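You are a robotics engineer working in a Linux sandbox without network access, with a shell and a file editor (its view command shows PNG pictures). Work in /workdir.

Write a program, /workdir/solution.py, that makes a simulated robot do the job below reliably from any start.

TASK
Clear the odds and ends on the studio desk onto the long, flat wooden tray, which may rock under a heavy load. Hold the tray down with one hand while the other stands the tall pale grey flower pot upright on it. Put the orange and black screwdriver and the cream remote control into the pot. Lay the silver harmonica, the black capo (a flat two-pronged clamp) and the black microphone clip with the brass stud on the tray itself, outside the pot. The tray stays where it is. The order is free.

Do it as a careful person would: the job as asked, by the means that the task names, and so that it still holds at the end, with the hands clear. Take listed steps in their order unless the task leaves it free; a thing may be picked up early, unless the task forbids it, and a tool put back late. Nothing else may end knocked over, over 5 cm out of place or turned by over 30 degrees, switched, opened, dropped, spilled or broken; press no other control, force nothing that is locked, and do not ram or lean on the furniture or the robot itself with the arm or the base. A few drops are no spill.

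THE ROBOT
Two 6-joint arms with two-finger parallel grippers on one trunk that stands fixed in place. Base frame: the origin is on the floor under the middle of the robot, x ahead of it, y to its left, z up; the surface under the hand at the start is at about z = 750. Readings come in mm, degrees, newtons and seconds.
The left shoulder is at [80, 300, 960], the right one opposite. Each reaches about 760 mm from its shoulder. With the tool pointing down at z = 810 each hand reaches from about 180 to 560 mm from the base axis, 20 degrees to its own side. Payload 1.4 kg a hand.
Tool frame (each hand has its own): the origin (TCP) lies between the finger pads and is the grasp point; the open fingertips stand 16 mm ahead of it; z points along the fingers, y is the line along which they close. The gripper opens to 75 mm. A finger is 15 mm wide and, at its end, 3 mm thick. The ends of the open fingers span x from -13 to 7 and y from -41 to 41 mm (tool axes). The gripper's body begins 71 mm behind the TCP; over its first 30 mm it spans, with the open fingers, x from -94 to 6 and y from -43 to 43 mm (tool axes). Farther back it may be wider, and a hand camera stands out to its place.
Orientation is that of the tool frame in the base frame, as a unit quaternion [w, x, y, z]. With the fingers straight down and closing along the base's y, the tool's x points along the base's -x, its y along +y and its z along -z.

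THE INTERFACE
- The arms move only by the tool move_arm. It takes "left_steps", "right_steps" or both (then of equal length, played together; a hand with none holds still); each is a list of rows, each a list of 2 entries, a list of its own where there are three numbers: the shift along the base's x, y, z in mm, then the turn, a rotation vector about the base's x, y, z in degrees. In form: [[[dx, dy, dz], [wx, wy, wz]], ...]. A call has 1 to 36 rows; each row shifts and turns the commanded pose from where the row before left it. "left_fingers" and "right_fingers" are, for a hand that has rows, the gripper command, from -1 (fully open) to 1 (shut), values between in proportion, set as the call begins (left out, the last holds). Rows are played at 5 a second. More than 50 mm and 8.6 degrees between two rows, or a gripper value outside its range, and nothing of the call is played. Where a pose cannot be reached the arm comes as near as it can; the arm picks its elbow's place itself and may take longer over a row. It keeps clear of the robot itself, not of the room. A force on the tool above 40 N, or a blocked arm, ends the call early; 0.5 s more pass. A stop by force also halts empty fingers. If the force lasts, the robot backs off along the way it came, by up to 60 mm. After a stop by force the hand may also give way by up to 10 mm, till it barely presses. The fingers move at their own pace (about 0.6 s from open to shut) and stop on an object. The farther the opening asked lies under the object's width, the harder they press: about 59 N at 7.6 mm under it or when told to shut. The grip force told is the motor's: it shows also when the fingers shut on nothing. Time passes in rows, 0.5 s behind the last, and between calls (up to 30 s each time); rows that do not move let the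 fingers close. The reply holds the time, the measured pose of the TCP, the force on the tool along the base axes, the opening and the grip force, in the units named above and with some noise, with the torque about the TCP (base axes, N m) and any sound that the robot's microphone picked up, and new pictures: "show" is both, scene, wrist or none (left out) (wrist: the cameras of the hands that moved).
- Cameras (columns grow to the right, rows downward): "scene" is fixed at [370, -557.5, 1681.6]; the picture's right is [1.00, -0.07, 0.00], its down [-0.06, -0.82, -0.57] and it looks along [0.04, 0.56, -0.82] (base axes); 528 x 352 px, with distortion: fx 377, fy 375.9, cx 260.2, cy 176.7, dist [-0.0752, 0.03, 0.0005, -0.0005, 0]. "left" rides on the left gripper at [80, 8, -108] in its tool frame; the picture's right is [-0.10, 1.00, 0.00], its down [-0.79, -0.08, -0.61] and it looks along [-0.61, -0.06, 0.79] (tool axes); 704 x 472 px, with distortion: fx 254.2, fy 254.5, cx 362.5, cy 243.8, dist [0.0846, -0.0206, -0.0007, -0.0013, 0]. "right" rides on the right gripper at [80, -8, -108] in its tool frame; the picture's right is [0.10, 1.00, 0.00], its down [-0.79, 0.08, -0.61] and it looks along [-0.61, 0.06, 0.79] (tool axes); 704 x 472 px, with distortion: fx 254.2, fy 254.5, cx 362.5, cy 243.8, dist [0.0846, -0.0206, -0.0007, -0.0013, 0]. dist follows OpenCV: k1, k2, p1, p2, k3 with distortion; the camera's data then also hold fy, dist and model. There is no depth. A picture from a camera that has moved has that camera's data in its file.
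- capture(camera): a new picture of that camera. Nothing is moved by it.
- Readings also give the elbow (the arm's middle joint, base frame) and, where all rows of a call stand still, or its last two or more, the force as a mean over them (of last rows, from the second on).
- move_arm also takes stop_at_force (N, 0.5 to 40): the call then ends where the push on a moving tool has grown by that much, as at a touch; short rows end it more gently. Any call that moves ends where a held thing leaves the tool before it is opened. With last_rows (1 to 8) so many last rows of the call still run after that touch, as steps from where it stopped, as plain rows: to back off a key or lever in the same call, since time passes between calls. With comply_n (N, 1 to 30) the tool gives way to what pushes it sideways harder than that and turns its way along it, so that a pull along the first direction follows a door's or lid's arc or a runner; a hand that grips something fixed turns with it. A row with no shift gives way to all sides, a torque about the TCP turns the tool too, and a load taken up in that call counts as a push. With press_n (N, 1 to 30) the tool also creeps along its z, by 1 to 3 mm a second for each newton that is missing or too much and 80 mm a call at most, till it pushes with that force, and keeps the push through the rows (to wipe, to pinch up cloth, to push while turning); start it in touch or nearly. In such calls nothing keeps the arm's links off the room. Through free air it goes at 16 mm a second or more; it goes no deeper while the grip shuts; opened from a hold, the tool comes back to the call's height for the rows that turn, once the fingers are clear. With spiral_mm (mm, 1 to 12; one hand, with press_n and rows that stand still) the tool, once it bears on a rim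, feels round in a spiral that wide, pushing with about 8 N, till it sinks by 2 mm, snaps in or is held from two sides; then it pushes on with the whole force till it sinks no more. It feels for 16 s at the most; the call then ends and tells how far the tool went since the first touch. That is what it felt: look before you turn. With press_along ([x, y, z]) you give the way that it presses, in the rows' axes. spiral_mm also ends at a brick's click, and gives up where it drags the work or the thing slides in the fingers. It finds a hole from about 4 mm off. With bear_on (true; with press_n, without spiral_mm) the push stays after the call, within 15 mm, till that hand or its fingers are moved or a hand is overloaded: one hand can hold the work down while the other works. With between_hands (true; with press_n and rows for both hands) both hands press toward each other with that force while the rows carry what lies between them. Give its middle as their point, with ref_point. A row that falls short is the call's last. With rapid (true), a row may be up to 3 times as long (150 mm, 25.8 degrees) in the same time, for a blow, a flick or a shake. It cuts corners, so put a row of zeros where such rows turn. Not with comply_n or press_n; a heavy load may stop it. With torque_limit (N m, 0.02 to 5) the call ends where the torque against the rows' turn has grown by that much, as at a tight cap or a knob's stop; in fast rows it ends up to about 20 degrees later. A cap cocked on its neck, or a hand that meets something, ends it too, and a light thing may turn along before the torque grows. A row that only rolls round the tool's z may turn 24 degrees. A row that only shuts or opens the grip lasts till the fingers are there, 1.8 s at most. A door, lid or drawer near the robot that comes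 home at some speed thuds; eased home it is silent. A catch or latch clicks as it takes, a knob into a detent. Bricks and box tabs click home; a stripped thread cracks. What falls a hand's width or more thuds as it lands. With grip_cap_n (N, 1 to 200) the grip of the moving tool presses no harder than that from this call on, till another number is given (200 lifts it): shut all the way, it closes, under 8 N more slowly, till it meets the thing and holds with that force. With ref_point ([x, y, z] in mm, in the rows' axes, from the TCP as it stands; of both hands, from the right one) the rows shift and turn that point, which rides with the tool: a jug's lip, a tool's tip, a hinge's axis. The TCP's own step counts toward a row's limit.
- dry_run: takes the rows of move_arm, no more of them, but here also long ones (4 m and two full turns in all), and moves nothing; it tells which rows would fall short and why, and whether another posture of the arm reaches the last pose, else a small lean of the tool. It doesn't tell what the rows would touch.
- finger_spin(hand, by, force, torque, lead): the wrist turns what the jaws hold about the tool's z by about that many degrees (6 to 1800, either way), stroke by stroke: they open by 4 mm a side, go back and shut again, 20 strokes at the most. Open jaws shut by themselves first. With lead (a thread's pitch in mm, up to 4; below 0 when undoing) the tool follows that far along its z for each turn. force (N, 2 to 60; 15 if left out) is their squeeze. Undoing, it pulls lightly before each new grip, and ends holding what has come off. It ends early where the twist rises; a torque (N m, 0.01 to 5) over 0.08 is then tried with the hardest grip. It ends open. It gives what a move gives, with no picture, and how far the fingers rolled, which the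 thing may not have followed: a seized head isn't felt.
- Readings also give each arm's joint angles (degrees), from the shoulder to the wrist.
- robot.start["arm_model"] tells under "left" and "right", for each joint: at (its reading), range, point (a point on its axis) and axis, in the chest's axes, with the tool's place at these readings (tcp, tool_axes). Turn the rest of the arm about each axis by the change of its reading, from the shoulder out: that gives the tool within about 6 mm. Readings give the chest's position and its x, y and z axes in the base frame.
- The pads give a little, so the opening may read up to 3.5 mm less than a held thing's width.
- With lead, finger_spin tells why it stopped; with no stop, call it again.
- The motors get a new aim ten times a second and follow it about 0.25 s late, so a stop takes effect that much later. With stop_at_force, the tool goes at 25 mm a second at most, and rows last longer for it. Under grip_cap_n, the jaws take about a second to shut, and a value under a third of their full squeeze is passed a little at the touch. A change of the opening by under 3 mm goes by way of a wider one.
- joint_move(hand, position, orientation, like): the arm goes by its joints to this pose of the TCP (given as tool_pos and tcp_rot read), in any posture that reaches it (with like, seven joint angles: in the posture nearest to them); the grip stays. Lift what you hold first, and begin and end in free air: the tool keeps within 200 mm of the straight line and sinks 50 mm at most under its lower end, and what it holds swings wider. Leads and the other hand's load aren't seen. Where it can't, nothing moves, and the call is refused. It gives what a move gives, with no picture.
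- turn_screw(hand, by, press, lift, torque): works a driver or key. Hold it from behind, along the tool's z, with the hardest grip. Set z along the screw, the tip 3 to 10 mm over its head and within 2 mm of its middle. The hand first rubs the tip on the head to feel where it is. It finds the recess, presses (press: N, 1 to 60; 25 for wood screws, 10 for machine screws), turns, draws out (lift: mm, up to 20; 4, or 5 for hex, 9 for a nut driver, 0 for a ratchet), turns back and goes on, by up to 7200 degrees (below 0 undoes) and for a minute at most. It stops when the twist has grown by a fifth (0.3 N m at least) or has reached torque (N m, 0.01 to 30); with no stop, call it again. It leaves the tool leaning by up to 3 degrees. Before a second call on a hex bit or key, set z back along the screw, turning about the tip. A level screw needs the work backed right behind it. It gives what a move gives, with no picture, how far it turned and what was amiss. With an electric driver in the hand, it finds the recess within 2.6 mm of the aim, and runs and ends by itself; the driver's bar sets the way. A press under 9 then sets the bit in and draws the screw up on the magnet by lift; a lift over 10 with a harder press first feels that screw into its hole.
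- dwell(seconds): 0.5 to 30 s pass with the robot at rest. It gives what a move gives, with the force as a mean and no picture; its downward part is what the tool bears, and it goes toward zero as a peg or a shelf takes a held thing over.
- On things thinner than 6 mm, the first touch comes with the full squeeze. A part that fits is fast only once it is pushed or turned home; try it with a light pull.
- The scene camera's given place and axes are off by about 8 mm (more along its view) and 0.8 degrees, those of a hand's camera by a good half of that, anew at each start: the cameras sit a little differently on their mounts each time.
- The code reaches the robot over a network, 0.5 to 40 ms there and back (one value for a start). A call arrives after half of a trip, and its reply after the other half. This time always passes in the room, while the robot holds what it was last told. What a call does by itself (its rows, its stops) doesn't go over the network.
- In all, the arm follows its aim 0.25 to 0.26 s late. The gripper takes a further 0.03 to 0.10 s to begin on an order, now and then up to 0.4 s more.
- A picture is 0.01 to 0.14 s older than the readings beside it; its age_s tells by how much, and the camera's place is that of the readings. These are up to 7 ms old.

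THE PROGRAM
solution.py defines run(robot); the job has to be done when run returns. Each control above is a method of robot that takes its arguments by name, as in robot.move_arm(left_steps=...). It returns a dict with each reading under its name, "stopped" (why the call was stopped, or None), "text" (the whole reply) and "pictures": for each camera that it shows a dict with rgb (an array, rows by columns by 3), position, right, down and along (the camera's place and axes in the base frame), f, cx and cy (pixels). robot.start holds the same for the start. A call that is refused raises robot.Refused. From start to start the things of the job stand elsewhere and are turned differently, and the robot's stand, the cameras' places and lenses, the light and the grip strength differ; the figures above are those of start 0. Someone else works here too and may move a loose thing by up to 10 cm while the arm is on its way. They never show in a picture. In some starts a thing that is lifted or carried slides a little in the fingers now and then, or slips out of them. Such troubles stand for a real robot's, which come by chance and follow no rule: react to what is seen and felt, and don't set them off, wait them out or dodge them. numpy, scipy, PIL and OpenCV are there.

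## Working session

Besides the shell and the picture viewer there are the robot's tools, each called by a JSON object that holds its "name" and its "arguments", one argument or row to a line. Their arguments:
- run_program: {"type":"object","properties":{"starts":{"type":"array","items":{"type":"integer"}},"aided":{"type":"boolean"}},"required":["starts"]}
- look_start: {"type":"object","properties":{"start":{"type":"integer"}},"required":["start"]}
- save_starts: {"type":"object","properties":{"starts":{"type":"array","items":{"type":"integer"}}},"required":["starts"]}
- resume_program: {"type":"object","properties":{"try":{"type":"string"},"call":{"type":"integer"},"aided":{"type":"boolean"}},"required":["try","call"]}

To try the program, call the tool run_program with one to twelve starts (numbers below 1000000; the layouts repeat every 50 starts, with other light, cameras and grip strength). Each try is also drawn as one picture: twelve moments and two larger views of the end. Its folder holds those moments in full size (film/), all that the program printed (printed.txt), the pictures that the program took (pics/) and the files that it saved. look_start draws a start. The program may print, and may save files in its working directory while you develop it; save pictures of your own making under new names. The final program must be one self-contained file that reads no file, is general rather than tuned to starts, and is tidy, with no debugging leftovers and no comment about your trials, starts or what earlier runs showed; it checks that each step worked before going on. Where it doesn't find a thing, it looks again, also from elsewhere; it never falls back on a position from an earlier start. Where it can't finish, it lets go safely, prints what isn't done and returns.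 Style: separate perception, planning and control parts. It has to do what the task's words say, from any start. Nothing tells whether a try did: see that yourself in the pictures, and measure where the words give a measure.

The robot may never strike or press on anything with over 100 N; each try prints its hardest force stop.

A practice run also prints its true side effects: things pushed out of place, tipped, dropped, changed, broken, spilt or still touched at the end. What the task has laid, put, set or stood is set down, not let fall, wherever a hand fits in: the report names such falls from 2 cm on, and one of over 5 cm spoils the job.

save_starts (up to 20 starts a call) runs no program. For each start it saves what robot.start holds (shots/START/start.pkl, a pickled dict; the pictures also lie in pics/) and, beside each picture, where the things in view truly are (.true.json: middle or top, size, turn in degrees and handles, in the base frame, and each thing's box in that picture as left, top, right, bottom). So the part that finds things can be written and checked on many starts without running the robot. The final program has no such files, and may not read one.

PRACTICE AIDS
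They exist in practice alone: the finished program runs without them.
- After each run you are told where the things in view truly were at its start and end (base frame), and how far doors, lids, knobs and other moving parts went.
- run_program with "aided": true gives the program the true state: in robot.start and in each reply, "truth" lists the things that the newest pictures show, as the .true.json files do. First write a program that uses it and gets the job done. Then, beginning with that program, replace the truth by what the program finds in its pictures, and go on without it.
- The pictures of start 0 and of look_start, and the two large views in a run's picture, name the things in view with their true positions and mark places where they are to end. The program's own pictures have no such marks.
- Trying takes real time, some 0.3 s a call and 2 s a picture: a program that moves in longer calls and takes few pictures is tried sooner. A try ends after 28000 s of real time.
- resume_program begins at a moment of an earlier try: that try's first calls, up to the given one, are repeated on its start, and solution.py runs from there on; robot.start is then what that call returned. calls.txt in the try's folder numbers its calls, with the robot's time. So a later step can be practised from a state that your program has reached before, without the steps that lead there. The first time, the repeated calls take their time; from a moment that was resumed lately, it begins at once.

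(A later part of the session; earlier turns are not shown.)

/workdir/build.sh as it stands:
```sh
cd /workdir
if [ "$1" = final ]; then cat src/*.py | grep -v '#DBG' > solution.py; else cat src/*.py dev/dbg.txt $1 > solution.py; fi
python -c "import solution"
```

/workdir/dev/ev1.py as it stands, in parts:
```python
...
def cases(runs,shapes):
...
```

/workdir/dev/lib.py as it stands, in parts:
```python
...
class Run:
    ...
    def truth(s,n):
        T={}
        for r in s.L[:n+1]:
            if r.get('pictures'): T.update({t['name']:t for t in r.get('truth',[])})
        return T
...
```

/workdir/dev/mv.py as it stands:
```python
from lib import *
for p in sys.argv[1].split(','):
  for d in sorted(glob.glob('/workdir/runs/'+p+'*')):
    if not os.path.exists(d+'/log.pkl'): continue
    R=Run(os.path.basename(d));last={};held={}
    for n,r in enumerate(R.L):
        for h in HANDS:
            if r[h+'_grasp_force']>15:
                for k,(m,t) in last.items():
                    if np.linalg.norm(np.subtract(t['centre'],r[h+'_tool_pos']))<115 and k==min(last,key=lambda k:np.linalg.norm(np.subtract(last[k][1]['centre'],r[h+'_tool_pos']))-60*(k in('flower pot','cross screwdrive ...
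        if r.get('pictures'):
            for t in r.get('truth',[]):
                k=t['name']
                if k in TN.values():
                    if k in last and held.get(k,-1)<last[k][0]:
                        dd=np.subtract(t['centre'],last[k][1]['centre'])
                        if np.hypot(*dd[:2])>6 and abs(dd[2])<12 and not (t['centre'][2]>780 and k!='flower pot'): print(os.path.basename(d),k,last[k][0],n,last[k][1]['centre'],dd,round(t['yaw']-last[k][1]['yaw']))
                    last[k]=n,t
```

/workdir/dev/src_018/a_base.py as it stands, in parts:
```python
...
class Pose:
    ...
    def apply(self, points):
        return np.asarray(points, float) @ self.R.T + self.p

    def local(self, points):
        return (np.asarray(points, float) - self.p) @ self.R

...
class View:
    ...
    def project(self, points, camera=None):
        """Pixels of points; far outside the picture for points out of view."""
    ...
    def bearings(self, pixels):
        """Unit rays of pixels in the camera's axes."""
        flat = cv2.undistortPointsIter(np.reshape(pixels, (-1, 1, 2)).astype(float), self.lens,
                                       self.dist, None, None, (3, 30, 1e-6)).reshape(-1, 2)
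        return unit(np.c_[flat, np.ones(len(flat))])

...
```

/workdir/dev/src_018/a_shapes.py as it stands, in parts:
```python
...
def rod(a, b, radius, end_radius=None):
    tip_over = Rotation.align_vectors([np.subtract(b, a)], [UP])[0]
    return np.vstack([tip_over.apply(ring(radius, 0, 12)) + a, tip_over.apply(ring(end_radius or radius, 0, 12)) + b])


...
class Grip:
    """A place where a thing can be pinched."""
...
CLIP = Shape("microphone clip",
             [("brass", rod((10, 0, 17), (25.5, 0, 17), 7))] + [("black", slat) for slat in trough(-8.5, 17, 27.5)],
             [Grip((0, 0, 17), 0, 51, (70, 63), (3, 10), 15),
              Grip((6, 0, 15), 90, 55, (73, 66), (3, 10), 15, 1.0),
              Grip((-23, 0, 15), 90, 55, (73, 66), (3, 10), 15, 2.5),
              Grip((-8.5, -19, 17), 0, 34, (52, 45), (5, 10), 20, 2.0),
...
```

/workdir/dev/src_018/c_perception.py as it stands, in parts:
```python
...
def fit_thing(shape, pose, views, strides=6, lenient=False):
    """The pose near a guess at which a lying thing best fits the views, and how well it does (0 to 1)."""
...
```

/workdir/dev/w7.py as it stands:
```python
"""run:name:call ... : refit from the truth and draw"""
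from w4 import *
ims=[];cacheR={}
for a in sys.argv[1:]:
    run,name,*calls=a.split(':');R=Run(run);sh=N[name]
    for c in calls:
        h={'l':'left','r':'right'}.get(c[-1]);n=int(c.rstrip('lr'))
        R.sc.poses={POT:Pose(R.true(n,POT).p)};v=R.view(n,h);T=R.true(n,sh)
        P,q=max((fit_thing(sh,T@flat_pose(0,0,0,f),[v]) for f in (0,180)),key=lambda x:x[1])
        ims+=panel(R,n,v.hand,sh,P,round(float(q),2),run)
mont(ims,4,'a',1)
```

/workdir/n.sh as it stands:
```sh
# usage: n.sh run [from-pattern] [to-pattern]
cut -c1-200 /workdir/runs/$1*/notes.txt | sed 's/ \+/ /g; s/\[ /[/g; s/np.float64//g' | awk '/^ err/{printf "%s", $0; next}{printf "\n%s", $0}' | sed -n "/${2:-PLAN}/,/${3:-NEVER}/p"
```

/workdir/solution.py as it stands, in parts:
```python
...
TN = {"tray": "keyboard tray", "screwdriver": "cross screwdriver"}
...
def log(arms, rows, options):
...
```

```bash
cd /workdir && sh s.sh 018; python dev/mv.py 018; sh n.sh 018_start14 "PLAN harm" "PLAN capo" | cut -c1-170
```

```text
== 018_start12
 flow:.74 scre:.69 remo:.84 harm:.70 capo:.74 micr:.68 <pot place 30.0 43 [1, 5, 3]>
 harm c3.7 l0/48 z[.0 .0 -1.0] ->[-180 11 8.] harm:.91 harm:.91 harm:.89
 micr c4.5 l0/70 z[.0 .0 -1.0] ->[-110 -1 8.] micr:.81 micr:.77 micr:.83
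 capo c9.2 r0/75 z[.64 .0 -.77] ->[160 -1 8.] capo:.83 capo:.85 capo:.85 <pot place 30.0 33 [1, 5, 3]>
 flow c1.3 r7/40 z[.45 .46 -.76] ->[30 24 8.] flow:.78 flow:.72 PK[-6,-3,-7]t1 PK[-8,-4,-7]t1 flow:.79
 remo c5.0 r1/54 z[.21 -.45 -.87] ->[28 47 94.] remo:.00 remo:.00 <inpot 0.0000 0.0620>
 scre c3.2 l0/54 z[.25 -.19 -.95] ->[41 45 122.] scre:.95 scre:.96 <inpot 0.0574 0.1650> flow:.86(4,-1) harm:.86 micr:.86 capo:.86
== 018_start13
 flow:.76 scre:.73 remo:.88 harm:.79 capo:.73 micr:.69 <pot place 30.0 69 [1, 5, 1]>
 harm c3.1 l0/48 z[.0 .0 -1.0] ->[-180 11 8.] harm:.87 harm:.85 harm:.88
 micr c5.3 l1/73 z[.0 .0 -1.0] ->[-110 -1 8.] micr:.92 micr:.88 micr:.91
 capo c8.8 r0/75 z[.64 .02 -.77] ->[160 -1 8.] capo:.74 capo:.76 capo:.82 <pot place 30.0 33 [1, 5, 1]>
 flow c.7 r8/40 z[.23 .45 -.86] ->[30 24 8.] flow:.80 flow:.80(4,0) PK[-4,-4,6]t-1 flow:.84(4,-5)
 remo c6.1 r0/54 z[.02 -.5 -.87] ->[49 46 94.] remo:.03 remo:.01 <inpot 0.0000 0.0527>
 scre c1.0 l0/54 z[.01 -.17 -.98] ->[56 39 122.] scre:.96 scre:.97 <inpot 0.0245 0.1331> flow:.89 harm:.84 micr:.83 capo:.85
== 018_start14
 flow:.73 scre:.74 remo:.88 harm:.75 capo:.77 micr:.74 <pot place 30.0 45 [1, 7, 1]>
 harm c3.5 l0/48 z[.0 .0 -1.0] ->[-180 11 8.] harm:.93 harm:.93 harm:.90
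 micr c5.1 l1/73 z[.0 .0 -1.0] ->[-120 -1 8.] micr:.92 micr:.91 micr:.61
 capo c9.5 r3/24 z[.17 -.04 -.98] ->[160 -1 8.] capo:.79 capo:.75 PK[-2,-1,1]t7 PK[-1,-1,3]t10 capo:.87 <pot place 30.0 34 [1, 7, 1]>
 flow c.7 r8/40 z[.23 .45 -.86] ->[30 24 8.] flow:.80 flow:.78 flow:.87
 remo c7.1 r1/43 z[.24 -.44 -.87] ->[39 29 82.] remo:.03 remo:.03 <inpot 0.0000 0.0812>
 scre c1.0 l0/54 z[.08 -.18 -.98] ->[44 40 122.] scre:.98 scre:.98 <#143 touch> <#144 touch> PK[-8,1,-3]t-5 <inpot 0.0730 0.1485> flow:.89 harm:.91 micr:.82 capo:.86
== 018_start33
 flow:.75 scre:.77 remo:.85 harm:.73 capo:.77 micr:.74 <pot place 30.0 49 [1, 6, 52]> <pot place 10.0 40 [1, 6, 51]> <pot place 60.0 68 [1, 6, 19]> <pot place 85.0 86 [1, 9, 11]> <pot place 110.0 100 [1, 14, 11]> <pot place 135.0 99 [1, 24, 11]> <pot place -50.0 28 [1, 6, 44]> <pot place -110.0 22 [1, 9, None]>
 harm c3.4 l0/48 z[.0 .0 -1.0] ->[-180 11 8.] harm:.91 harm:.92 harm:.93
 micr c4.3 l0/70 z[.0 .0 -1.0] ->[-110 -1 8.] micr:.86 micr:.84 micr:.89
 capo c11.0 r0/75 z[.64 .0 -.77] ->[-30 11 8.] capo:.71 capo:.70(4,0) capo:.81(1,6) <pot place 30.0 -22 []> <pot place 10.0 -38 []> <pot place 60.0 7 []> <pot place 85.0 31 [1, 9, 11]> <pot place 110.0 56 [1, 14, 11]> <pot place 135.0 81 [1, 24, 11]> <pot place -50.0 -36 []> <pot place -110.0 -38 []>
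 flow c.7 r12/40 z[.46 -.2 -.86] ->[85 24 8.] flow:.85 flow:.82 flow:.83
 remo c12.2 r1/54 z[.02 -.17 -.98] ->[92 14 9.] remo:.99 remo:.97 <inpot 0.0000 0.0843>
 scre c11.4 l0/54 z[.21 -.32 -.93] ->[94 13 151.] scre:.94 scre:.93(-0,-4) PK[4,6,-2]t1 PK[-2,3,-9]t1 <inpot 0.0712 0.1645> flow:.88 harm:.98 micr:.88 capo:.91
PLAN harmonica c3.5 left grip0 op48 [384. 216.6 768.8] z [0.0, 0.0, -1.0] -> [-180. 11. 8.] [456.6 116.9 776.8] [0.0, 0.0, -1.0]
 #8 t50 l n5 {'fingers': -0.28} [278.7 288.2 960.3] F [1.82, -0.93, 0.3] w 48.0 0.1 
 #9 t56 l n24 [382.4 216.5 824.9] F [-3.75, 1.9, 0.66] w 48.0 0.2 pic  err [-1.6 -0.1 1.1] 0.7
 #10 t57 r n1 [273.7 -295.2 966.7] F [1.32, 0.42, -0.12] w 75.3 0.1 pic 
 seen harmonica [382.9 214.8 750. ] -91 q0.93 off [1.9 -1.4 0. ] -1 tilt 0 @ 10
 #11 t60 l n3 [384.8 212.5 810.6] F [0.57, 0.23, 1.93] w 48.0 0.0 pic  err [1.9 -2.2 1.8] 0.4
 seen harmonica [383.2 214.4 750. ] -91 q0.93 off [2.3 -1.8 0. ] -1 tilt 0 @ 11
 #12 t61 l n3 [382.5 215.5 794.9] F [0.2, -0.5, 1.4] w 48.0 0.1  err [-0.7 1.2 0.1] 0.3
 #13 t62 l n3 [380.6 214.4 779. ] F [-4.7, 2.3, 2.3] w 48.0 0.0  err [-2.6 0. -1.8] 0.7
 #14 t63 l n3 [385.3 214.7 769.6] F [0.0, -0.8, 1.8] w 48.0 0.0  err [2.1 0.3 1.8] 0.3
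 #15 t65 l n5 {'fingers': 1.0} [383.9 215.3 769. ] F [-1.36, -0.03, 1.87] w 27.5 51.5 
 #16 t67 l n7 [383.8 213.8 814.5] F [-0.8, 0.3, -2.6] w 27.5 51.3  err [0.6 -0.6 -1.3] 0.6
 #17 t68 l n1 [383.9 213.8 814.5] F [0.65, 0.41, -2.79] w 27.2 50.8 pic 
 peek true-model [-0.9 2.4 -0.7] yaw 0 tilt 0 0 foot 794.0 797 @ 17
 #18 t72 l n15 [457.7 115.6 823.5] F [5.5, -2.1, -0.5] w 27.2 50.4  err [1.1 -1.3 -0.3] 0.2
 #19 t73 l n6 [457.8 116. 793.9] F [-3.0, 1.6, 1.6] w 27.2 51.0  err [1.2 -0.8 2.1] 0.3
 #20 t75 l n6 [455.6 118.3 778. ] F [0.9, 0.3, 1.0] w 27.2 50.7  err [-1. 1.4 1.2] 0.5
 #21 t76 l n2 [455.6 118.3 777.8] F [0.9, -0.3, 2.9] w 27.2 51.3 
 #22 t77 l n1 [455.6 118.2 777.8] F [0.17, -0.23, 3.32] w 27.2 51.0 pic 
 peek true-model [-4. -0.3 -1. ] yaw 0 tilt 0 0 foot 758.0 760 @ 22
 #23 t79 l n5 {'fingers': -0.04} [457.7 117.4 777.1] F [0.13, -0.28, 2.38] w 39.3 0.1 
 #24 t80 l n6 [454.1 118.5 824.6] F [4.9, -2.0, -3.3] w 39.3 0.1  err [-2.5 1.6 -7.2] 0.9
 #25 t82 l n1 [454.1 117.9 824.8] F [2.11, -0.75, -1.79] w 39.3 0.1 pic 
 seen harmonica [454. 118.6 758. ] -1 q0.90 off [2.4 0.7 0. ] 0 tilt 0 @ 25
 #26 t83 r n1 [273.1 -295.2 966.3] F [1.2, 0.11, 0.07] w 75.3 0.0 pic 
PLAN microphone clip c5.1 left grip1 op73 [495.4 192.4 771.3] z [0.0, 0.0, -1.0] -> [-120. -1. 8.] [444.3 50.9 779.3] [0.0, 0.0, -1.0]
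 #27 t87 l n5 {'fingers': -0.95} [454.4 117.6 825.2] F [1.25, -0.46, -1.68] w 73.6 0.0 
 #28 t93 l n24 [493.4 192. 827.5] F [-0.48, -0.16, -0.95] w 73.6 0.0 pic  err [-2.1 -0.3 1.2] 0.4
 #29 t94 r n1 [272.9 -295.2 966.4] F [1.12, 0.54, -0.06] w 75.3 0.1 pic 
 seen microphone clip [496.2 199.1 750. ] -91 q0.92 off [0.3 0.4 0. ] 0 tilt 0 @ 29
 #30 t97 l n3 [497.5 192.9 814. ] F [-0.14, -0.48, 1.98] w 73.6 0.0 pic  err [1.3 -0.2 2.7] 0.6
 seen microphone clip [497. 199.5 750. ] -90 q0.91 off [1.1 0.8 0. ] 0 tilt 0 @ 30
 #31 t98 l n3 [497.2 193. 798.7] F [2.4, 0.6, 2.8] w 73.6 0.1  err [0.2 -0.5 1.4] 0.0
 #32 t100 l n4 [496.5 194.2 783.7] F [0.3, 0.5, 1.6] w 73.6 0.1  err [-0.5 0.7 0.4] 0.2
 #33 t101 l n4 [495.1 193.7 769.1] F [-2.9, 0.3, 1.5] w 73.6 0.0  err [-1.9 0.2 -1.2] 0.5
 #34 t103 l n5 {'fingers': 1.0} [496.4 193.2 768.3] F [-0.6, -0.24, 1.61] w 54.3 51.1 
 #35 t105 l n8 [495.6 194.5 813.4] F [0.1, 0.0, -2.5] w 54.3 51.1  err [-1.4 1. -4.9] 0.8
 #36 t106 l n1 [495.8 194.5 813.5] F [0.24, -0.26, -2.3] w 54.3 51.0 pic 
 peek true-model [-1.7 -1.8 3.1] yaw -1 tilt 0 1 foot 795.0 792 @ 36
 #37 t108 l n9 [443.8 52.6 828.6] F [8.3, -3.0, -1.1] w 54.3 51.2  err [-0.5 1.6 2.3] 0.3
 #38 t110 l n6 [446. 49.4 795.3] F [0.0, 1.1, 0.4] w 54.3 51.0  err [1.8 -1.6 1. ] 1.0
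 #39 t112 l n6 [444.4 52.5 778.4] F [-1.5, 0.5, 1.1] w 54.3 50.7  err [0.1 1.6 -0.9] 0.4
 #40 t113 l n2 [446.2 51.8 777.2] F [1.6, 0.2, 2.0] w 54.3 50.7 
 #41 t114 l n2 [446.2 51.6 777. ] F [0.2, 0.9, 4.2] w 54.3 51.5 
 #42 t115 l n1 [446.2 51.5 777. ] F [-0.49, -0.2, 3.7] w 54.3 50.7 pic 
 peek true-model [-1.8 0.4 2.6] yaw -1 tilt 0 0 foot 758.0 755 @ 42
 #43 t116 l n5 {'fingers': -0.79} [447.3 51.5 776.9] F [-2.72, 1.5, 3.25] w 67.5 0.0 
 #44 t118 l n6 [440.6 51.6 825.5] F [-1.2, 2.1, -2.0] w 67.5 0.1  err [-3.7 0.6 -8.8] 0.7
 #45 t119 l n1 [440.6 51.4 825.5] F [0.07, 0.63, -1.85] w 67.5 0.0 pic 
 fits [(array([445., 58.]), -92, 0.44), (array([445., 76.]), 88, 0.22)]
 seen microphone clip [444.7 58.6 758. ] -93 q0.61 off [1.3 0.6 0. ] -2 tilt 0 @ 45
 #46 t121 r n1 [272.9 -295.3 966.5] F [1.04, 0.21, 0.02] w 75.3 0.0 pic 
 fits [(array([444., 59.]), -92, 0.44), (array([447., 87.]), 85, 0.12), (array([591., 67.]), -180, 0.08)]
 follow microphone clip 0 q0.49/0.44
PLAN capo c9.5 right grip3 op24 [549.8 -110.2 768.7] z [0.17, -0.04, -0.98] -> [160. -1. 8.] [424.6 -230.5 776.7] [0.17, -0.04, -0.98]
```

```bash
cd /workdir && cat dev/mv.py | head -30; python - <<'E'
import sys;sys.path.insert(0,'dev')
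from lib import *
R=Run('018_start14');last=None
for n,r in enumerate(R.L):
    for t in r.get('truth',[]) if r.get('pictures') else []:
        if t['name'].startswith('fifth c') and t['centre']!=last: last=t['centre'];print(n,last)
E
python dev/w7.py 018_start14:micr:29:45 016_start29:micr:30:45
```

```text
from lib import *
for p in sys.argv[1].split(','):
  for d in sorted(glob.glob('/workdir/runs/'+p+'*')):
    if not os.path.exists(d+'/log.pkl'): continue
    R=Run(os.path.basename(d));last={};held={}
    for n,r in enumerate(R.L):
        for h in HANDS:
            if r[h+'_grasp_force']>15:
                for k,(m,t) in last.items():
                    if np.linalg.norm(np.subtract(t['centre'],r[h+'_tool_pos']))<115 and k==min(last,key=lambda k:np.linalg.norm(np.subtract(last[k][1]['centre'],r[h+'_tool_pos']))-60*(k in('flower pot','cross screwdriver'))): held[k]=n
        if r.get('pictures'):
            for t in r.get('truth',[]):
                k=t['name']
                if k in TN.values():
                    if k in last and held.get(k,-1)<last[k][0]:
                        dd=np.subtract(t['centre'],last[k][1]['centre'])
                        if np.hypot(*dd[:2])>6 and abs(dd[2])<12 and not (t['centre'][2]>780 and k!='flower pot'): print(os.path.basename(d),k,last[k][0],n,last[k][1]['centre'],dd,round(t['yaw']-last[k][1]['yaw']))
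                    last[k]=n,t
0 [431.0, 270.0, 767.0]
17 [433.0, 270.0, 767.0]
51 [356.0, -118.0, 682.0]
70 [433.0, 270.0, 767.0]
120 [356.0, -118.0, 682.0]
125 [433.0, 270.0, 767.0]
```

View /workdir/pics/a.png

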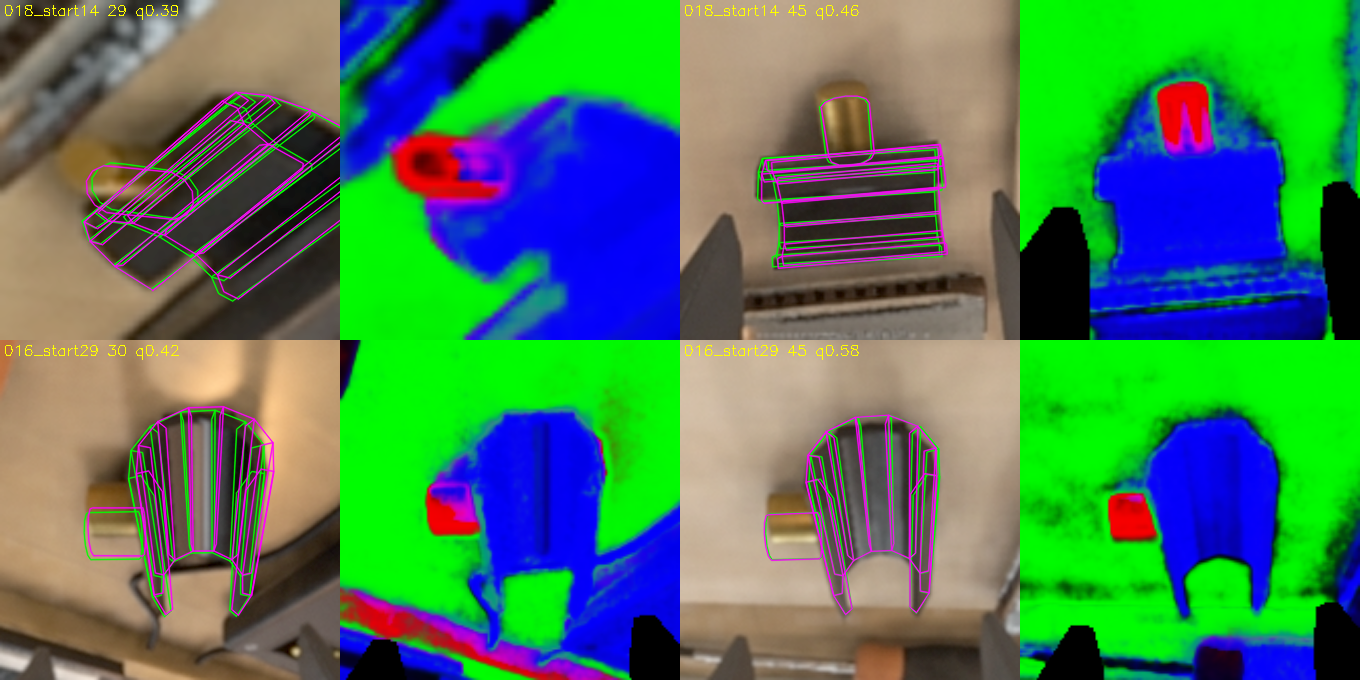

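```bash
cd /workdir && cat > dev/stud.py <<'E'
from ev1 import *
runs=[os.path.basename(d) for p in ('015','016','018') for d in sorted(glob.glob('/workdir/runs/'+p+'*')) if os.path.exists(d+'/log.pkl')]
A=[];b=[]
for run,n,R,v,sh,T in cases(runs,[CLIP]):
    P,q=fit_thing(sh,T,[v],lenient=True)
    c=v.project(P.apply([[18,0,19]]))[0];m=v.colours['brass']>127
    yy,xx=np.nonzero(m);k=np.hypot(xx-c[0],yy-c[1])<16*254/np.linalg.norm(v.camera.p-P.p)*1.3
    if k.sum()<30: continue
    ray=P.R.T@v.camera.R@v.bearings(np.array([[xx[k].mean(),yy[k].mean()]]))[0];o=P.local(v.camera.p)
    M=np.eye(3)-np.outer(ray,ray);A.append(M);b.append(M@o)
    print(run[9:],n,ray,M@(o-[18,0,17]),R.truth(n)[TN[CLIP]]['size'],R.truth(n)[TN[CLIP]]['tilt']) if n<31 else None
print(np.linalg.lstsq(np.vstack(A),np.hstack(b))[0])
E
python dev/stud.py | tail -22
```

```text
10 30 [-0.38  0.06 -0.92] [ 2.28 -0.28 -0.97] [52.0, 55.0, 30.0] 0
8 30 [ 0.06  0.31 -0.95] [-0.93 -2.02 -0.72] [52.0, 55.0, 30.0] 0
12 30 [ 0.06 -0.45 -0.89] [-0.47  3.76 -1.94] [52.0, 55.0, 30.0] 0
21 30 [ 0.16  0.42 -0.9 ] [ 0.05 -2.53 -1.16] [52.0, 55.0, 30.0] 0
29 30 [ 0.19  0.74 -0.65] [ 0.4  -4.23 -4.71] [52.0, 55.0, 30.0] 0
33 30 [ 0.16  0.43 -0.89] [ 0.08 -2.91 -1.38] [52.0, 55.0, 30.0] 0
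12 30 [ 0.06 -0.44 -0.9 ] [-0.27  3.59 -1.77] [52.0, 55.0, 30.0] 0
13 30 [ 0.5  -0.03 -0.87] [-0.58  0.09 -0.34] [52.0, 55.0, 30.0] 0
14 30 [-0.38  0.07 -0.92] [ 3.05 -0.45 -1.28] [52.0, 55.0, 30.0] 0
33 30 [ 0.14  0.44 -0.89] [-0.12 -3.   -1.49] [52.0, 55.0, 30.0] 0
[18.89 -0.18 11.64]
```

```bash
cd /workdir && python - <<'E'
from dev.ed import sub
sub('s','rod((10, 0, 17), (25.5, 0, 17), 7)','rod((10, 0, 11.5), (26, 0, 11.5), 7)','Grip((0, 0, 17), 0, 51, (70, 63), (3, 10), 15)','Grip((0, 0, 15), 0, 51, (70, 63), (3, 9), 15)')
E
timeout 280 python dev/ev1.py 015,016,018 micr | cut -c1-250;python dev/w7.py 018_start14:micr:30:45 016_start29:micr:30:45
```

```text
microphone clip 38 mean [ 0.74  0.41  0.27 -0.61] sd [0.07 1.66 1.02 1.04] min [ 0.51 -2.61 -1.87 -1.6 ] max [0.83 4.15 2.13 1.6 ]
   worst [('016/29', 30, 0.51), ('018/14', 45, 0.53), ('015/11', 46, 0.62), ('016/21', 157, 0.63)] [('016/21', 157, 4, -1), ('016/21', 44, 4, 0), ('018/33', 151, 3, 1), ('015/10', 44, -2, 2)]
```

View /workdir/pics/a.png

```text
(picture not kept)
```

```bash
cd /workdir && grep -n "11.5" src/a_shapes.py && sh build.sh && ls runs | tail -5
```

```text
89:             [("brass", rod((10, 0, 11.5), (26, 0, 11.5), 7))] + [("black", slat) for slat in trough(-8.5, 17, 27.5)],
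017_start12
018_start12
018_start13
018_start14
018_start33
```

{"name": "run_program", "arguments": {
  "starts": [15,16,17,18],
  "aided": true
}}

```text
start 15: the program ran to its end; ended at 433 s after 188 calls; force stops 0; side effects: none; picture: runs/019_start15/film.png
truly, at the start (base frame, mm): capo middle [574.0, -48.0, 756.0], turned -90.0 degrees; keyboard tray middle [450.0, -10.0, 757.0], turned -90.0 degrees; flower pot middle [620.0, -170.0, 843.0], turned -90.0 degrees; cross screwdriver middle [580.0, 100.0, 765.0], turned -90.0 degrees; remote control middle [384.0, -356.0, 755.0], turned -177.0 degrees; harmonica middle [385.0, 269.0, 760.0], turned -90.0 degrees; microphone clip middle [511.0, 256.0, 765.0], turned 99.0 degrees; fifth c mini keyboard key middle [431.0, 320.0, 767.0], turned to -0.0 degrees (shut 0.0, open 3.0); fourth b mini keyboard key middle [429.0, 338.0, 767.0], turned to -0.0 degrees (shut 0.0, open 3.0); stop key middle [471.0, -323.0, 779.0], slid to -0.0 (shut 0.0, open 3.0); fourth a sharp mini keyboard key middle [448.0, 347.0, 773.0], turned to -0.0 degrees (shut 0.0, open 3.0); fourth a mini keyboard key middle [426.0, 357.0, 767.0], turned to -0.0 degrees (shut 0.0, open 3.0); play key middle [471.0, -351.0, 779.0], slid to -0.0 (shut 0.0, open 3.0); fourth g sharp mini keyboard key middle [449.0, 365.0, 773.0], turned to -0.0 degrees (shut 0.0, open 3.0); fourth g mini keyboard key middle [426.0, 375.0, 767.0], turned to -0.0 degrees (shut 0.0, open 3.0); fourth f sharp mini keyboard key middle [450.0, 383.0, 773.0], turned to -0.0 degrees (shut 0.0, open 3.0)
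truly, at the end (base frame, mm): capo middle [445.0, -175.0, 764.0], turned -90.0 degrees; keyboard tray middle [450.0, -10.0, 757.0], turned -90.0 degrees; flower pot middle [460.0, -35.0, 851.0], turned -77.0 degrees; cross screwdriver middle [461.0, -41.0, 862.0], turned -169.0 degrees; harmonica middle [460.0, 170.0, 768.0], turned -1.0 degrees; microphone clip middle [448.0, 99.0, 773.0], turned 101.0 degrees; fifth c mini keyboard key middle [431.0, 320.0, 767.0], turned to -0.0 degrees (shut 0.0, open 3.0); fourth b mini keyboard key middle [429.0, 338.0, 767.0], turned to -0.0 degrees (shut 0.0, open 3.0); fourth a mini keyboard key middle [426.0, 357.0, 767.0], turned to -0.0 degrees (shut 0.0, open 3.0); fourth g mini keyboard key middle [426.0, 375.0, 767.0], turned to -0.0 degrees (shut 0.0, open 3.0); fourth a sharp mini keyboard key middle [448.0, 347.0, 773.0], turned to -0.0 degrees (shut 0.0, open 3.0); fourth g sharp mini keyboard key middle [449.0, 365.0, 773.0], turned to -0.0 degrees (shut 0.0, open 3.0); stop key middle [471.0, -323.0, 779.0], slid to -0.0 (shut 0.0, open 3.0); fourth f mini keyboard key middle [431.0, 394.0, 767.0], turned to -0.0 degrees (shut 0.0, open 3.0); fourth f sharp mini keyboard key middle [450.0, 383.0, 773.0], turned to -0.0 degrees (shut 0.0, open 3.0); play key middle [471.0, -351.0, 779.0], slid to -0.0 (shut 0.0, open 3.0)
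truly, parts that move: fifth c mini keyboard key turns from 0 (shut) to 3 (open) degrees: -0 at the start, -0 to -0 on the way, -0 at the end; fourth b mini keyboard key turns from 0 (shut) to 3 (open) degrees: -0 at the start, -0 to -0 on the way, -0 at the end; stop key slides from 0 (shut) to 3 (open) mm: -0 at the start, -0 to -0 on the way, -0 at the end; fourth a sharp mini keyboard key turns from 0 (shut) to 3 (open) degrees: -0 at the start, -0 to -0 on the way, -0 at the end; fourth a mini keyboard key turns from 0 (shut) to 3 (open) degrees: -0 at the start, -0 to -0 on the way, -0 at the end; play key slides from 0 (shut) to 3 (open) mm: -0 at the start, -0 to -0 on the way, -0 at the end; fourth g sharp mini keyboard key turns from 0 (shut) to 3 (open) degrees: -0 at the start, -0 to -0 on the way, -0 at the end; fourth g mini keyboard key turns from 0 (shut) to 3 (open) degrees: -0 at the start, -0 to -0 on the way, -0 at the end
Trouble: a move was stopped in row 15 (right hand): the held thing left the tool.
Everything is on the tray.

start 16: the program ran to its end; ended at 380 s after 159 calls; force stops 0; side effects: none; picture: runs/019_start16/film.png
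truly, at the start (base frame, mm): capo middle [574.0, -98.0, 756.0], turned -90.0 degrees; keyboard tray middle [450.0, -60.0, 757.0], turned -90.0 degrees; flower pot middle [620.0, -220.0, 843.0], turned -90.0 degrees; cross screwdriver middle [580.0, 50.0, 765.0], turned -90.0 degrees; remote control middle [382.0, -399.0, 755.0], turned -27.0 degrees; harmonica middle [385.0, 219.0, 760.0], turned -90.0 degrees; microphone clip middle [518.0, 214.0, 765.0], turned -90.0 degrees; fourth a mini keyboard key middle [426.0, 307.0, 767.0], turned to -0.0 degrees (shut 0.0, open 3.0); fourth b mini keyboard key middle [429.0, 288.0, 767.0], turned to -0.0 degrees (shut 0.0, open 3.0); fourth a sharp mini keyboard key middle [448.0, 297.0, 773.0], turned to -0.0 degrees (shut 0.0, open 3.0); fourth g mini keyboard key middle [426.0, 325.0, 767.0], turned to -0.0 degrees (shut 0.0, open 3.0); fourth g sharp mini keyboard key middle [449.0, 315.0, 773.0], turned to -0.0 degrees (shut 0.0, open 3.0); fifth c mini keyboard key middle [431.0, 270.0, 767.0], turned to -0.0 degrees (shut 0.0, open 3.0); fourth f sharp mini keyboard key middle [450.0, 333.0, 773.0], turned to -0.0 degrees (shut 0.0, open 3.0); fourth f mini keyboard key middle [431.0, 344.0, 767.0], turned to -0.0 degrees (shut 0.0, open 3.0); fourth e mini keyboard key middle [431.0, 359.0, 767.0], turned to -0.0 degrees (shut 0.0, open 3.0)
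truly, at the end (base frame, mm): capo middle [453.0, -219.0, 764.0], turned -90.0 degrees; keyboard tray middle [451.0, -60.0, 757.0], turned -90.0 degrees; flower pot middle [467.0, -91.0, 851.0], turned -86.0 degrees; cross screwdriver middle [488.0, -105.0, 863.0], turned 132.0 degrees; harmonica middle [462.0, 120.0, 768.0], turned 0.0 degrees; microphone clip middle [451.0, 52.0, 773.0], turned -90.0 degrees; fourth a mini keyboard key middle [426.0, 307.0, 767.0], turned to -0.0 degrees (shut 0.0, open 3.0); fourth b mini keyboard key middle [429.0, 288.0, 767.0], turned to -0.0 degrees (shut 0.0, open 3.0); fourth g mini keyboard key middle [426.0, 325.0, 767.0], turned to -0.0 degrees (shut 0.0, open 3.0); fifth c mini keyboard key middle [431.0, 270.0, 767.0], turned to -0.0 degrees (shut 0.0, open 3.0); fourth f mini keyboard key middle [431.0, 344.0, 767.0], turned to -0.0 degrees (shut 0.0, open 3.0); fourth a sharp mini keyboard key middle [448.0, 297.0, 773.0], turned to -0.0 degrees (shut 0.0, open 3.0); fourth g sharp mini keyboard key middle [449.0, 315.0, 773.0], turned to -0.0 degrees (shut 0.0, open 3.0); fourth e mini keyboard key middle [431.0, 359.0, 767.0], turned to -0.0 degrees (shut 0.0, open 3.0); fourth f sharp mini keyboard key middle [450.0, 333.0, 773.0], turned to -0.0 degrees (shut 0.0, open 3.0); fourth d mini keyboard key middle [428.0, 379.0, 767.0], turned to -0.0 degrees (shut 0.0, open 3.0)
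truly, parts that move: fourth a mini keyboard key turns from 0 (shut) to 3 (open) degrees: -0 at the start, -0 to -0 on the way, -0 at the end; fourth b mini keyboard key turns from 0 (shut) to 3 (open) degrees: -0 at the start, -0 to -0 on the way, -0 at the end; fourth a sharp mini keyboard key turns from 0 (shut) to 3 (open) degrees: -0 at the start, -0 to -0 on the way, -0 at the end; fourth g mini keyboard key turns from 0 (shut) to 3 (open) degrees: -0 at the start, -0 to -0 on the way, -0 at the end; fourth g sharp mini keyboard key turns from 0 (shut) to 3 (open) degrees: -0 at the start, -0 to -0 on the way, -0 at the end; fifth c mini keyboard key turns from 0 (shut) to 3 (open) degrees: -0 at the start, -0 to -0 on the way, -0 at the end; fourth f sharp mini keyboard key turns from 0 (shut) to 3 (open) degrees: -0 at the start, -0 to -0 on the way, -0 at the end; fourth f mini keyboard key turns from 0 (shut) to 3 (open) degrees: -0 at the start, -0 to -0 on the way, -0 at the end
Everything is on the tray.

start 17: the program ran to its end; ended at 454 s after 184 calls; force stops 0; side effects: none; picture: runs/019_start17/film.png
truly, at the start (base frame, mm): capo middle [524.0, -48.0, 756.0], turned -90.0 degrees; keyboard tray middle [400.0, -10.0, 757.0], turned -90.0 degrees; flower pot middle [570.0, -170.0, 843.0], turned -90.0 degrees; cross screwdriver middle [530.0, 100.0, 765.0], turned -90.0 degrees; remote control middle [335.0, -377.0, 755.0], turned -22.0 degrees; harmonica middle [335.0, 269.0, 760.0], turned -90.0 degrees; microphone clip middle [393.0, 257.0, 765.0], turned 82.0 degrees; stop key middle [421.0, -323.0, 779.0], slid to -0.0 (shut 0.0, open 3.0); play key middle [421.0, -351.0, 779.0], slid to -0.0 (shut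 0.0, open 3.0); fifth c mini keyboard key middle [381.0, 320.0, 767.0], turned to -0.0 degrees (shut 0.0, open 3.0); fourth a sharp mini keyboard key middle [398.0, 347.0, 773.0], turned to -0.0 degrees (shut 0.0, open 3.0); fourth b mini keyboard key middle [379.0, 338.0, 767.0], turned to -0.0 degrees (shut 0.0, open 3.0); fourth g sharp mini keyboard key middle [399.0, 365.0, 773.0], turned to -0.0 degrees (shut 0.0, open 3.0); solo key middle [472.0, -323.0, 779.0], slid to -0.0 (shut 0.0, open 3.0); record key middle [421.0, -379.0, 779.0], slid to -0.0 (shut 0.0, open 3.0); fourth a mini keyboard key middle [376.0, 357.0, 767.0], turned to -0.0 degrees (shut 0.0, open 3.0)
truly, at the end (base frame, mm): capo middle [402.0, -169.0, 764.0], turned -89.0 degrees; keyboard tray middle [400.0, -10.0, 757.0], turned -90.0 degrees; flower pot middle [414.0, -46.0, 851.0], turned -87.0 degrees; cross screwdriver middle [441.0, -50.0, 861.0], turned -176.0 degrees; harmonica middle [408.0, 176.0, 768.0], turned 180.0 degrees; microphone clip middle [402.0, 112.0, 773.0], turned 98.0 degrees; fifth c mini keyboard key middle [381.0, 320.0, 767.0], turned to -0.0 degrees (shut 0.0, open 3.0); fourth b mini keyboard key middle [379.0, 338.0, 767.0], turned to -0.0 degrees (shut 0.0, open 3.0); fourth a mini keyboard key middle [376.0, 357.0, 767.0], turned to -0.0 degrees (shut 0.0, open 3.0); fourth a sharp mini keyboard key middle [398.0, 347.0, 773.0], turned to -0.0 degrees (shut 0.0, open 3.0); fourth g mini keyboard key middle [376.0, 375.0, 767.0], turned to -0.0 degrees (shut 0.0, open 3.0); fourth g sharp mini keyboard key middle [399.0, 365.0, 773.0], turned to -0.0 degrees (shut 0.0, open 3.0); stop key middle [421.0, -323.0, 779.0], slid to -0.0 (shut 0.0, open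 3.0); fourth f sharp mini keyboard key middle [400.0, 383.0, 773.0], turned to -0.0 degrees (shut 0.0, open 3.0); fourth f mini keyboard key middle [381.0, 394.0, 767.0], turned to -0.0 degrees (shut 0.0, open 3.0); play key middle [421.0, -351.0, 779.0], slid to -0.0 (shut 0.0, open 3.0)
truly, parts that move: stop key slides from 0 (shut) to 3 (open) mm: -0 at the start, -0 to -0 on the way, -0 at the end; play key slides from 0 (shut) to 3 (open) mm: -0 at the start, -0 to -0 on the way, -0 at the end; fifth c mini keyboard key turns from 0 (shut) to 3 (open) degrees: -0 at the start, -0 to -0 on the way, -0 at the end; fourth a sharp mini keyboard key turns from 0 (shut) to 3 (open) degrees: -0 at the start, -0 to -0 on the way, -0 at the end; fourth b mini keyboard key turns from 0 (shut) to 3 (open) degrees: -0 at the start, -0 to -0 on the way, -0 at the end; fourth g sharp mini keyboard key turns from 0 (shut) to 3 (open) degrees: -0 at the start, -0 to -0 on the way, -0 at the end; solo key slides from 0 (shut) to 3 (open) mm: -0 at the start, -0 to -0 on the way, -0 at the end; record key slides from 0 (shut) to 3 (open) mm: -0 at the start, -0 to -0 on the way, -0 at the end
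Trouble: there is no free way for the right hand.
Trouble: a move was stopped in row 7 (left hand): the held thing left the tool.
Everything is on the tray.

start 18: the program ran to its end; ended at 400 s after 172 calls; force stops 0; side effects: none; picture: runs/019_start18/film.png
truly, at the start (base frame, mm): capo middle [524.0, -48.0, 756.0], turned -90.0 degrees; keyboard tray middle [400.0, -10.0, 757.0], turned -90.0 degrees; flower pot middle [570.0, -170.0, 843.0], turned -90.0 degrees; cross screwdriver middle [530.0, 100.0, 765.0], turned -90.0 degrees; remote control middle [335.0, -315.0, 755.0], turned 0.0 degrees; harmonica middle [377.0, 262.0, 760.0], turned 16.0 degrees; microphone clip middle [532.0, 250.0, 765.0], turned -174.0 degrees; stop key middle [421.0, -323.0, 779.0], slid to -0.0 (shut 0.0, open 3.0); play key middle [421.0, -351.0, 779.0], slid to -0.0 (shut 0.0, open 3.0); fifth c mini keyboard key middle [381.0, 320.0, 767.0], turned to -0.0 degrees (shut 0.0, open 3.0); fourth a sharp mini keyboard key middle [398.0, 347.0, 773.0], turned to -0.0 degrees (shut 0.0, open 3.0); fourth b mini keyboard key middle [379.0, 338.0, 767.0], turned to -0.0 degrees (shut 0.0, open 3.0); fourth g sharp mini keyboard key middle [399.0, 365.0, 773.0], turned to -0.0 degrees (shut 0.0, open 3.0); solo key middle [472.0, -323.0, 779.0], slid to -0.0 (shut 0.0, open 3.0); record key middle [421.0, -379.0, 779.0], slid to -0.0 (shut 0.0, open 3.0); fourth a mini keyboard key middle [376.0, 357.0, 767.0], turned to -0.0 degrees (shut 0.0, open 3.0)
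truly, at the end (base frame, mm): capo middle [401.0, -172.0, 764.0], turned -108.0 degrees; keyboard tray middle [400.0, -10.0, 757.0], turned -90.0 degrees; flower pot middle [422.0, -43.0, 851.0], turned -87.0 degrees; cross screwdriver middle [421.0, -40.0, 862.0], turned 175.0 degrees; harmonica middle [410.0, 170.0, 768.0], turned 1.0 degrees; microphone clip middle [397.0, 103.0, 773.0], turned -175.0 degrees; fifth c mini keyboard key middle [381.0, 320.0, 767.0], turned to -0.0 degrees (shut 0.0, open 3.0); fourth b mini keyboard key middle [379.0, 338.0, 767.0], turned to -0.0 degrees (shut 0.0, open 3.0); fourth a mini keyboard key middle [376.0, 357.0, 767.0], turned to -0.0 degrees (shut 0.0, open 3.0); fourth a sharp mini keyboard key middle [398.0, 347.0, 773.0], turned to -0.0 degrees (shut 0.0, open 3.0); stop key middle [421.0, -323.0, 779.0], slid to -0.0 (shut 0.0, open 3.0); fourth g mini keyboard key middle [376.0, 375.0, 767.0], turned to -0.0 degrees (shut 0.0, open 3.0); fourth g sharp mini keyboard key middle [399.0, 365.0, 773.0], turned to -0.0 degrees (shut 0.0, open 3.0); play key middle [421.0, -351.0, 779.0], slid to -0.0 (shut 0.0, open 3.0); fourth f sharp mini keyboard key middle [400.0, 383.0, 773.0], turned to -0.0 degrees (shut 0.0, open 3.0); fourth f mini keyboard key middle [381.0, 394.0, 767.0], turned to -0.0 degrees (shut 0.0, open 3.0)
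truly, parts that move: stop key slides from 0 (shut) to 3 (open) mm: -0 at the start, -0 to -0 on the way, -0 at the end; play key slides from 0 (shut) to 3 (open) mm: -0 at the start, -0 to -0 on the way, -0 at the end; fifth c mini keyboard key turns from 0 (shut) to 3 (open) degrees: -0 at the start, -0 to -0 on the way, -0 at the end; fourth a sharp mini keyboard key turns from 0 (shut) to 3 (open) degrees: -0 at the start, -0 to -0 on the way, -0 at the end; fourth b mini keyboard key turns from 0 (shut) to 3 (open) degrees: -0 at the start, -0 to -0 on the way, -0 at the end; fourth g sharp mini keyboard key turns from 0 (shut) to 3 (open) degrees: -0 at the start, -0 to -0 on the way, -0 at the end; solo key slides from 0 (shut) to 3 (open) mm: -0 at the start, -0 to -0 on the way, -0 at the end; record key slides from 0 (shut) to 3 (open) mm: -0 at the start, -0 to -0 on the way, -0 at the end
Trouble: a move was stopped in row 7 (right hand): the held thing left the tool.
Everything is on the tray.
```

```bash
cd /workdir && sh s.sh 019; python dev/mv.py 019
```

```text
== 019_start15
 flow:.77 scre:.68 remo:.78 harm:.69 capo:.69 micr:.57 <pot place 30.0 45 [1, 5, 2]>
 harm c3.8 l0/48 z[.0 .0 -1.0] ->[-180 11 8.] harm:.91 harm:.91 harm:.82
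 micr c5.0 l0/70 z[.0 .0 -1.0] ->[-110 -1 8.] micr:.93 micr:.91 micr:.91
 capo c8.9 r0/75 z[.64 .0 -.77] ->[160 -1 8.] capo:.77 capo:.72(6,-2) capo:.81 <pot place 30.0 33 [1, 6, 2]>
 flow c.7 r8/40 z[.23 .45 -.86] ->[30 24 8.] flow:.84 flow:.81 <#85 stopped in row 15 (right hand): the held thing left the tool; the comm> <TROUBLE a move was stopped in row 15 (right hand): the held thing left the tool> <search flower pot> flow:.67 <pot place 30.0 33 [0, 6, 1]>
 flow c.0 r11/40 z[.05 .04 -1.0] ->[30 24 8.] flow:.77 flow:.86(4,-5) PK[-12,9,-8]t1 PK[-9,7,-5]t-1 flow:.75(4,0)
 remo c6.2 r0/54 z[.02 -.34 -.94] ->[25 26 88.] remo:.99 remo:.97 <inpot 0.0000 0.0839>
 scre c1.4 l0/54 z[.08 -.18 -.98] ->[23 41 122.] scre:.92 scre:.93 <#170 touch> <#172 touch> PK[-11,0,-4]t-7 <inpot 0.0333 0.1124> flow:.74 harm:.97 micr:.93 capo:.85
== 019_start16
 flow:.74 scre:.75 remo:.82 harm:.76(4,0) capo:.78 micr:.74 <pot place 30.0 45 [1, 4, 1]>
 harm c3.5 l0/48 z[.0 .0 -1.0] ->[-180 11 8.] harm:.94 harm:.94 harm:.94
 micr c4.9 l0/70 z[.18 .08 -.98] ->[-110 -1 8.] micr:.90 micr:.90 micr:.91
 capo c9.3 r0/75 z[.64 .0 -.77] ->[160 -1 8.] capo:.81 capo:.78 capo:.92 <pot place 30.0 33 [1, 4, 1]>
 flow c.5 r8/40 z[.18 .3 -.94] ->[30 24 8.] flow:.82 flow:.82 flow:.85
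 remo c4.6 r0/54 z[.24 .44 -.87] ->[32 34 82.] remo:.04 remo:.04(2,-4) <inpot 0.0000 0.0916>
 scre c1.0 l0/54 z[.07 -.35 -.94] ->[43 40 124.] scre:.98 scre:.98 PK[-4,4,-7]t-3 <inpot 0.0367 0.1775> flow:.83 harm:.96 micr:.84 capo:.89
== 019_start17
 flow:.75 scre:.74 remo:.75 harm:.67 capo:.67 micr:.74 <pot place 30.0 45 [0, 4, 1]>
 harm c6.7 l2/48 z[.08 .18 -.98] ->[-180 11 8.] harm:.74 harm:.73(3,4) PK[-1,-4,-1]t5 PK[-2,2,2]t5 harm:.87
 micr c4.4 l0/70 z[.0 .0 -1.0] ->[-120 -1 8.] micr:.86 micr:.84 micr:.83
 capo c6.8 l1/62 z[.02 -.5 -.87] ->[160 -1 8.] capo:.97 capo:.99(-1,-5) capo:.86(-3,-8) <pot place 30.0 39 [0, 4, 1]>
 flow c.3 r9/40 z[.07 .34 -.94] ->[30 24 8.] flow:.80 flow:.80 flow:.80
 remo c5.5 r0/54 z[.17 .47 -.87] ->[37 49 94.] <NO ROUTE> <NO ROUTE> <NO ROUTE> <TROUBLE there is no free way for the right hand>
 remo c5.5 r0/54 z[.17 .47 -.87] ->[37 49 94.] remo:.72(-2,-11)
 remo c5.6 r1/54 z[.15 .48 -.87] ->[37 49 94.] remo:.00
 remo c5.8 r1/54 z[.15 .48 -.87] ->[37 49 94.] remo:.00 remo:.99 <#129 touch> <inpot 0.0000 0.0709>
 scre c1.1 l0/54 z[.0 -.17 -.98] ->[36 36 119.] scre:.96 scre:.96 <#147 stopped in row 7 (left hand): the held thing left the tool; the comman> <TROUBLE a move was stopped in row 7 (left hand): the held thing left the tool> <search screwdriver> scre:.64(-4,-2)t79
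 scre c115.4 l0/40 z[.43 .14 -.89] ->[30 32 139.] scre:.68(-4,1)t79 scre:.67(-4,0)t79 PK[4,2,-5]t79 PK[7,-2,-2]t11 <inpot 0.0228 0.1494> flow:.67 harm:.94 micr:.90 capo:.85
== 019_start18
 flow:.66 scre:.78 remo:.84 harm:.82 capo:.77 micr:.79 <pot place 30.0 46 [0, 8, 1]>
 harm c3.0 l0/48 z[.14 .13 -.98] ->[-180 11 8.] harm:.87 harm:.84 PK[-2,1,0]t5 PK[-2,0,1]t6 harm:.89
 micr c4.6 l0/70 z[.02 -.17 -.98] ->[-110 -1 8.] micr:.88 micr:.85 micr:.95
 capo c11.2 l3/24 z[.15 -.39 -.91] ->[160 -1 8.] capo:.92 capo:.92 PK[-1,2,1]t13 PK[-1,1,-1]t16 capo:.93 <pot place 30.0 38 [0, 8, 1]>
 flow c.0 r10/40 z[.07 .02 -1.0] ->[30 24 8.] flow:.82 flow:.82 PK[-6,9,-4]t1 PK[-2,2,-8]t2 flow:.87
 remo c9.4 r0/54 z[-.0 -.17 -.98] ->[33 29 9.] remo:.00 remo:.99 <#109 stopped in row 7 (right hand): the held thing left the tool; the comma> <TROUBLE a move was stopped in row 7 (right hand): the held thing left the tool> <search remote control> remo:.82
 remo c9.4 r0/54 z[-.0 -.17 -.98] ->[33 29 9.] remo:.00 remo:.99 <inpot 0.0000 0.0790>
 scre c.8 l0/54 z[-.01 -.17 -.98] ->[32 51 122.] scre:.96 scre:.96 <#154 touch> <#155 touch> <#156 touch> PK[-10,2,-2]t-6 <inpot 0.0763 0.1375> flow:.88 harm:.93 micr:.89 capo:.90
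019_start17 remote control 110 112 [335.0, -377.0, 755.0] [ 3. 70.  0.] 4
019_start18 flower pot 2 3 [570.0, -170.0, 843.0] [-28.  11.   0.] -1
019_start18 flower pot 86 96 [417.0, -37.0, 854.0] [ 5. -6. -3.] 0
```

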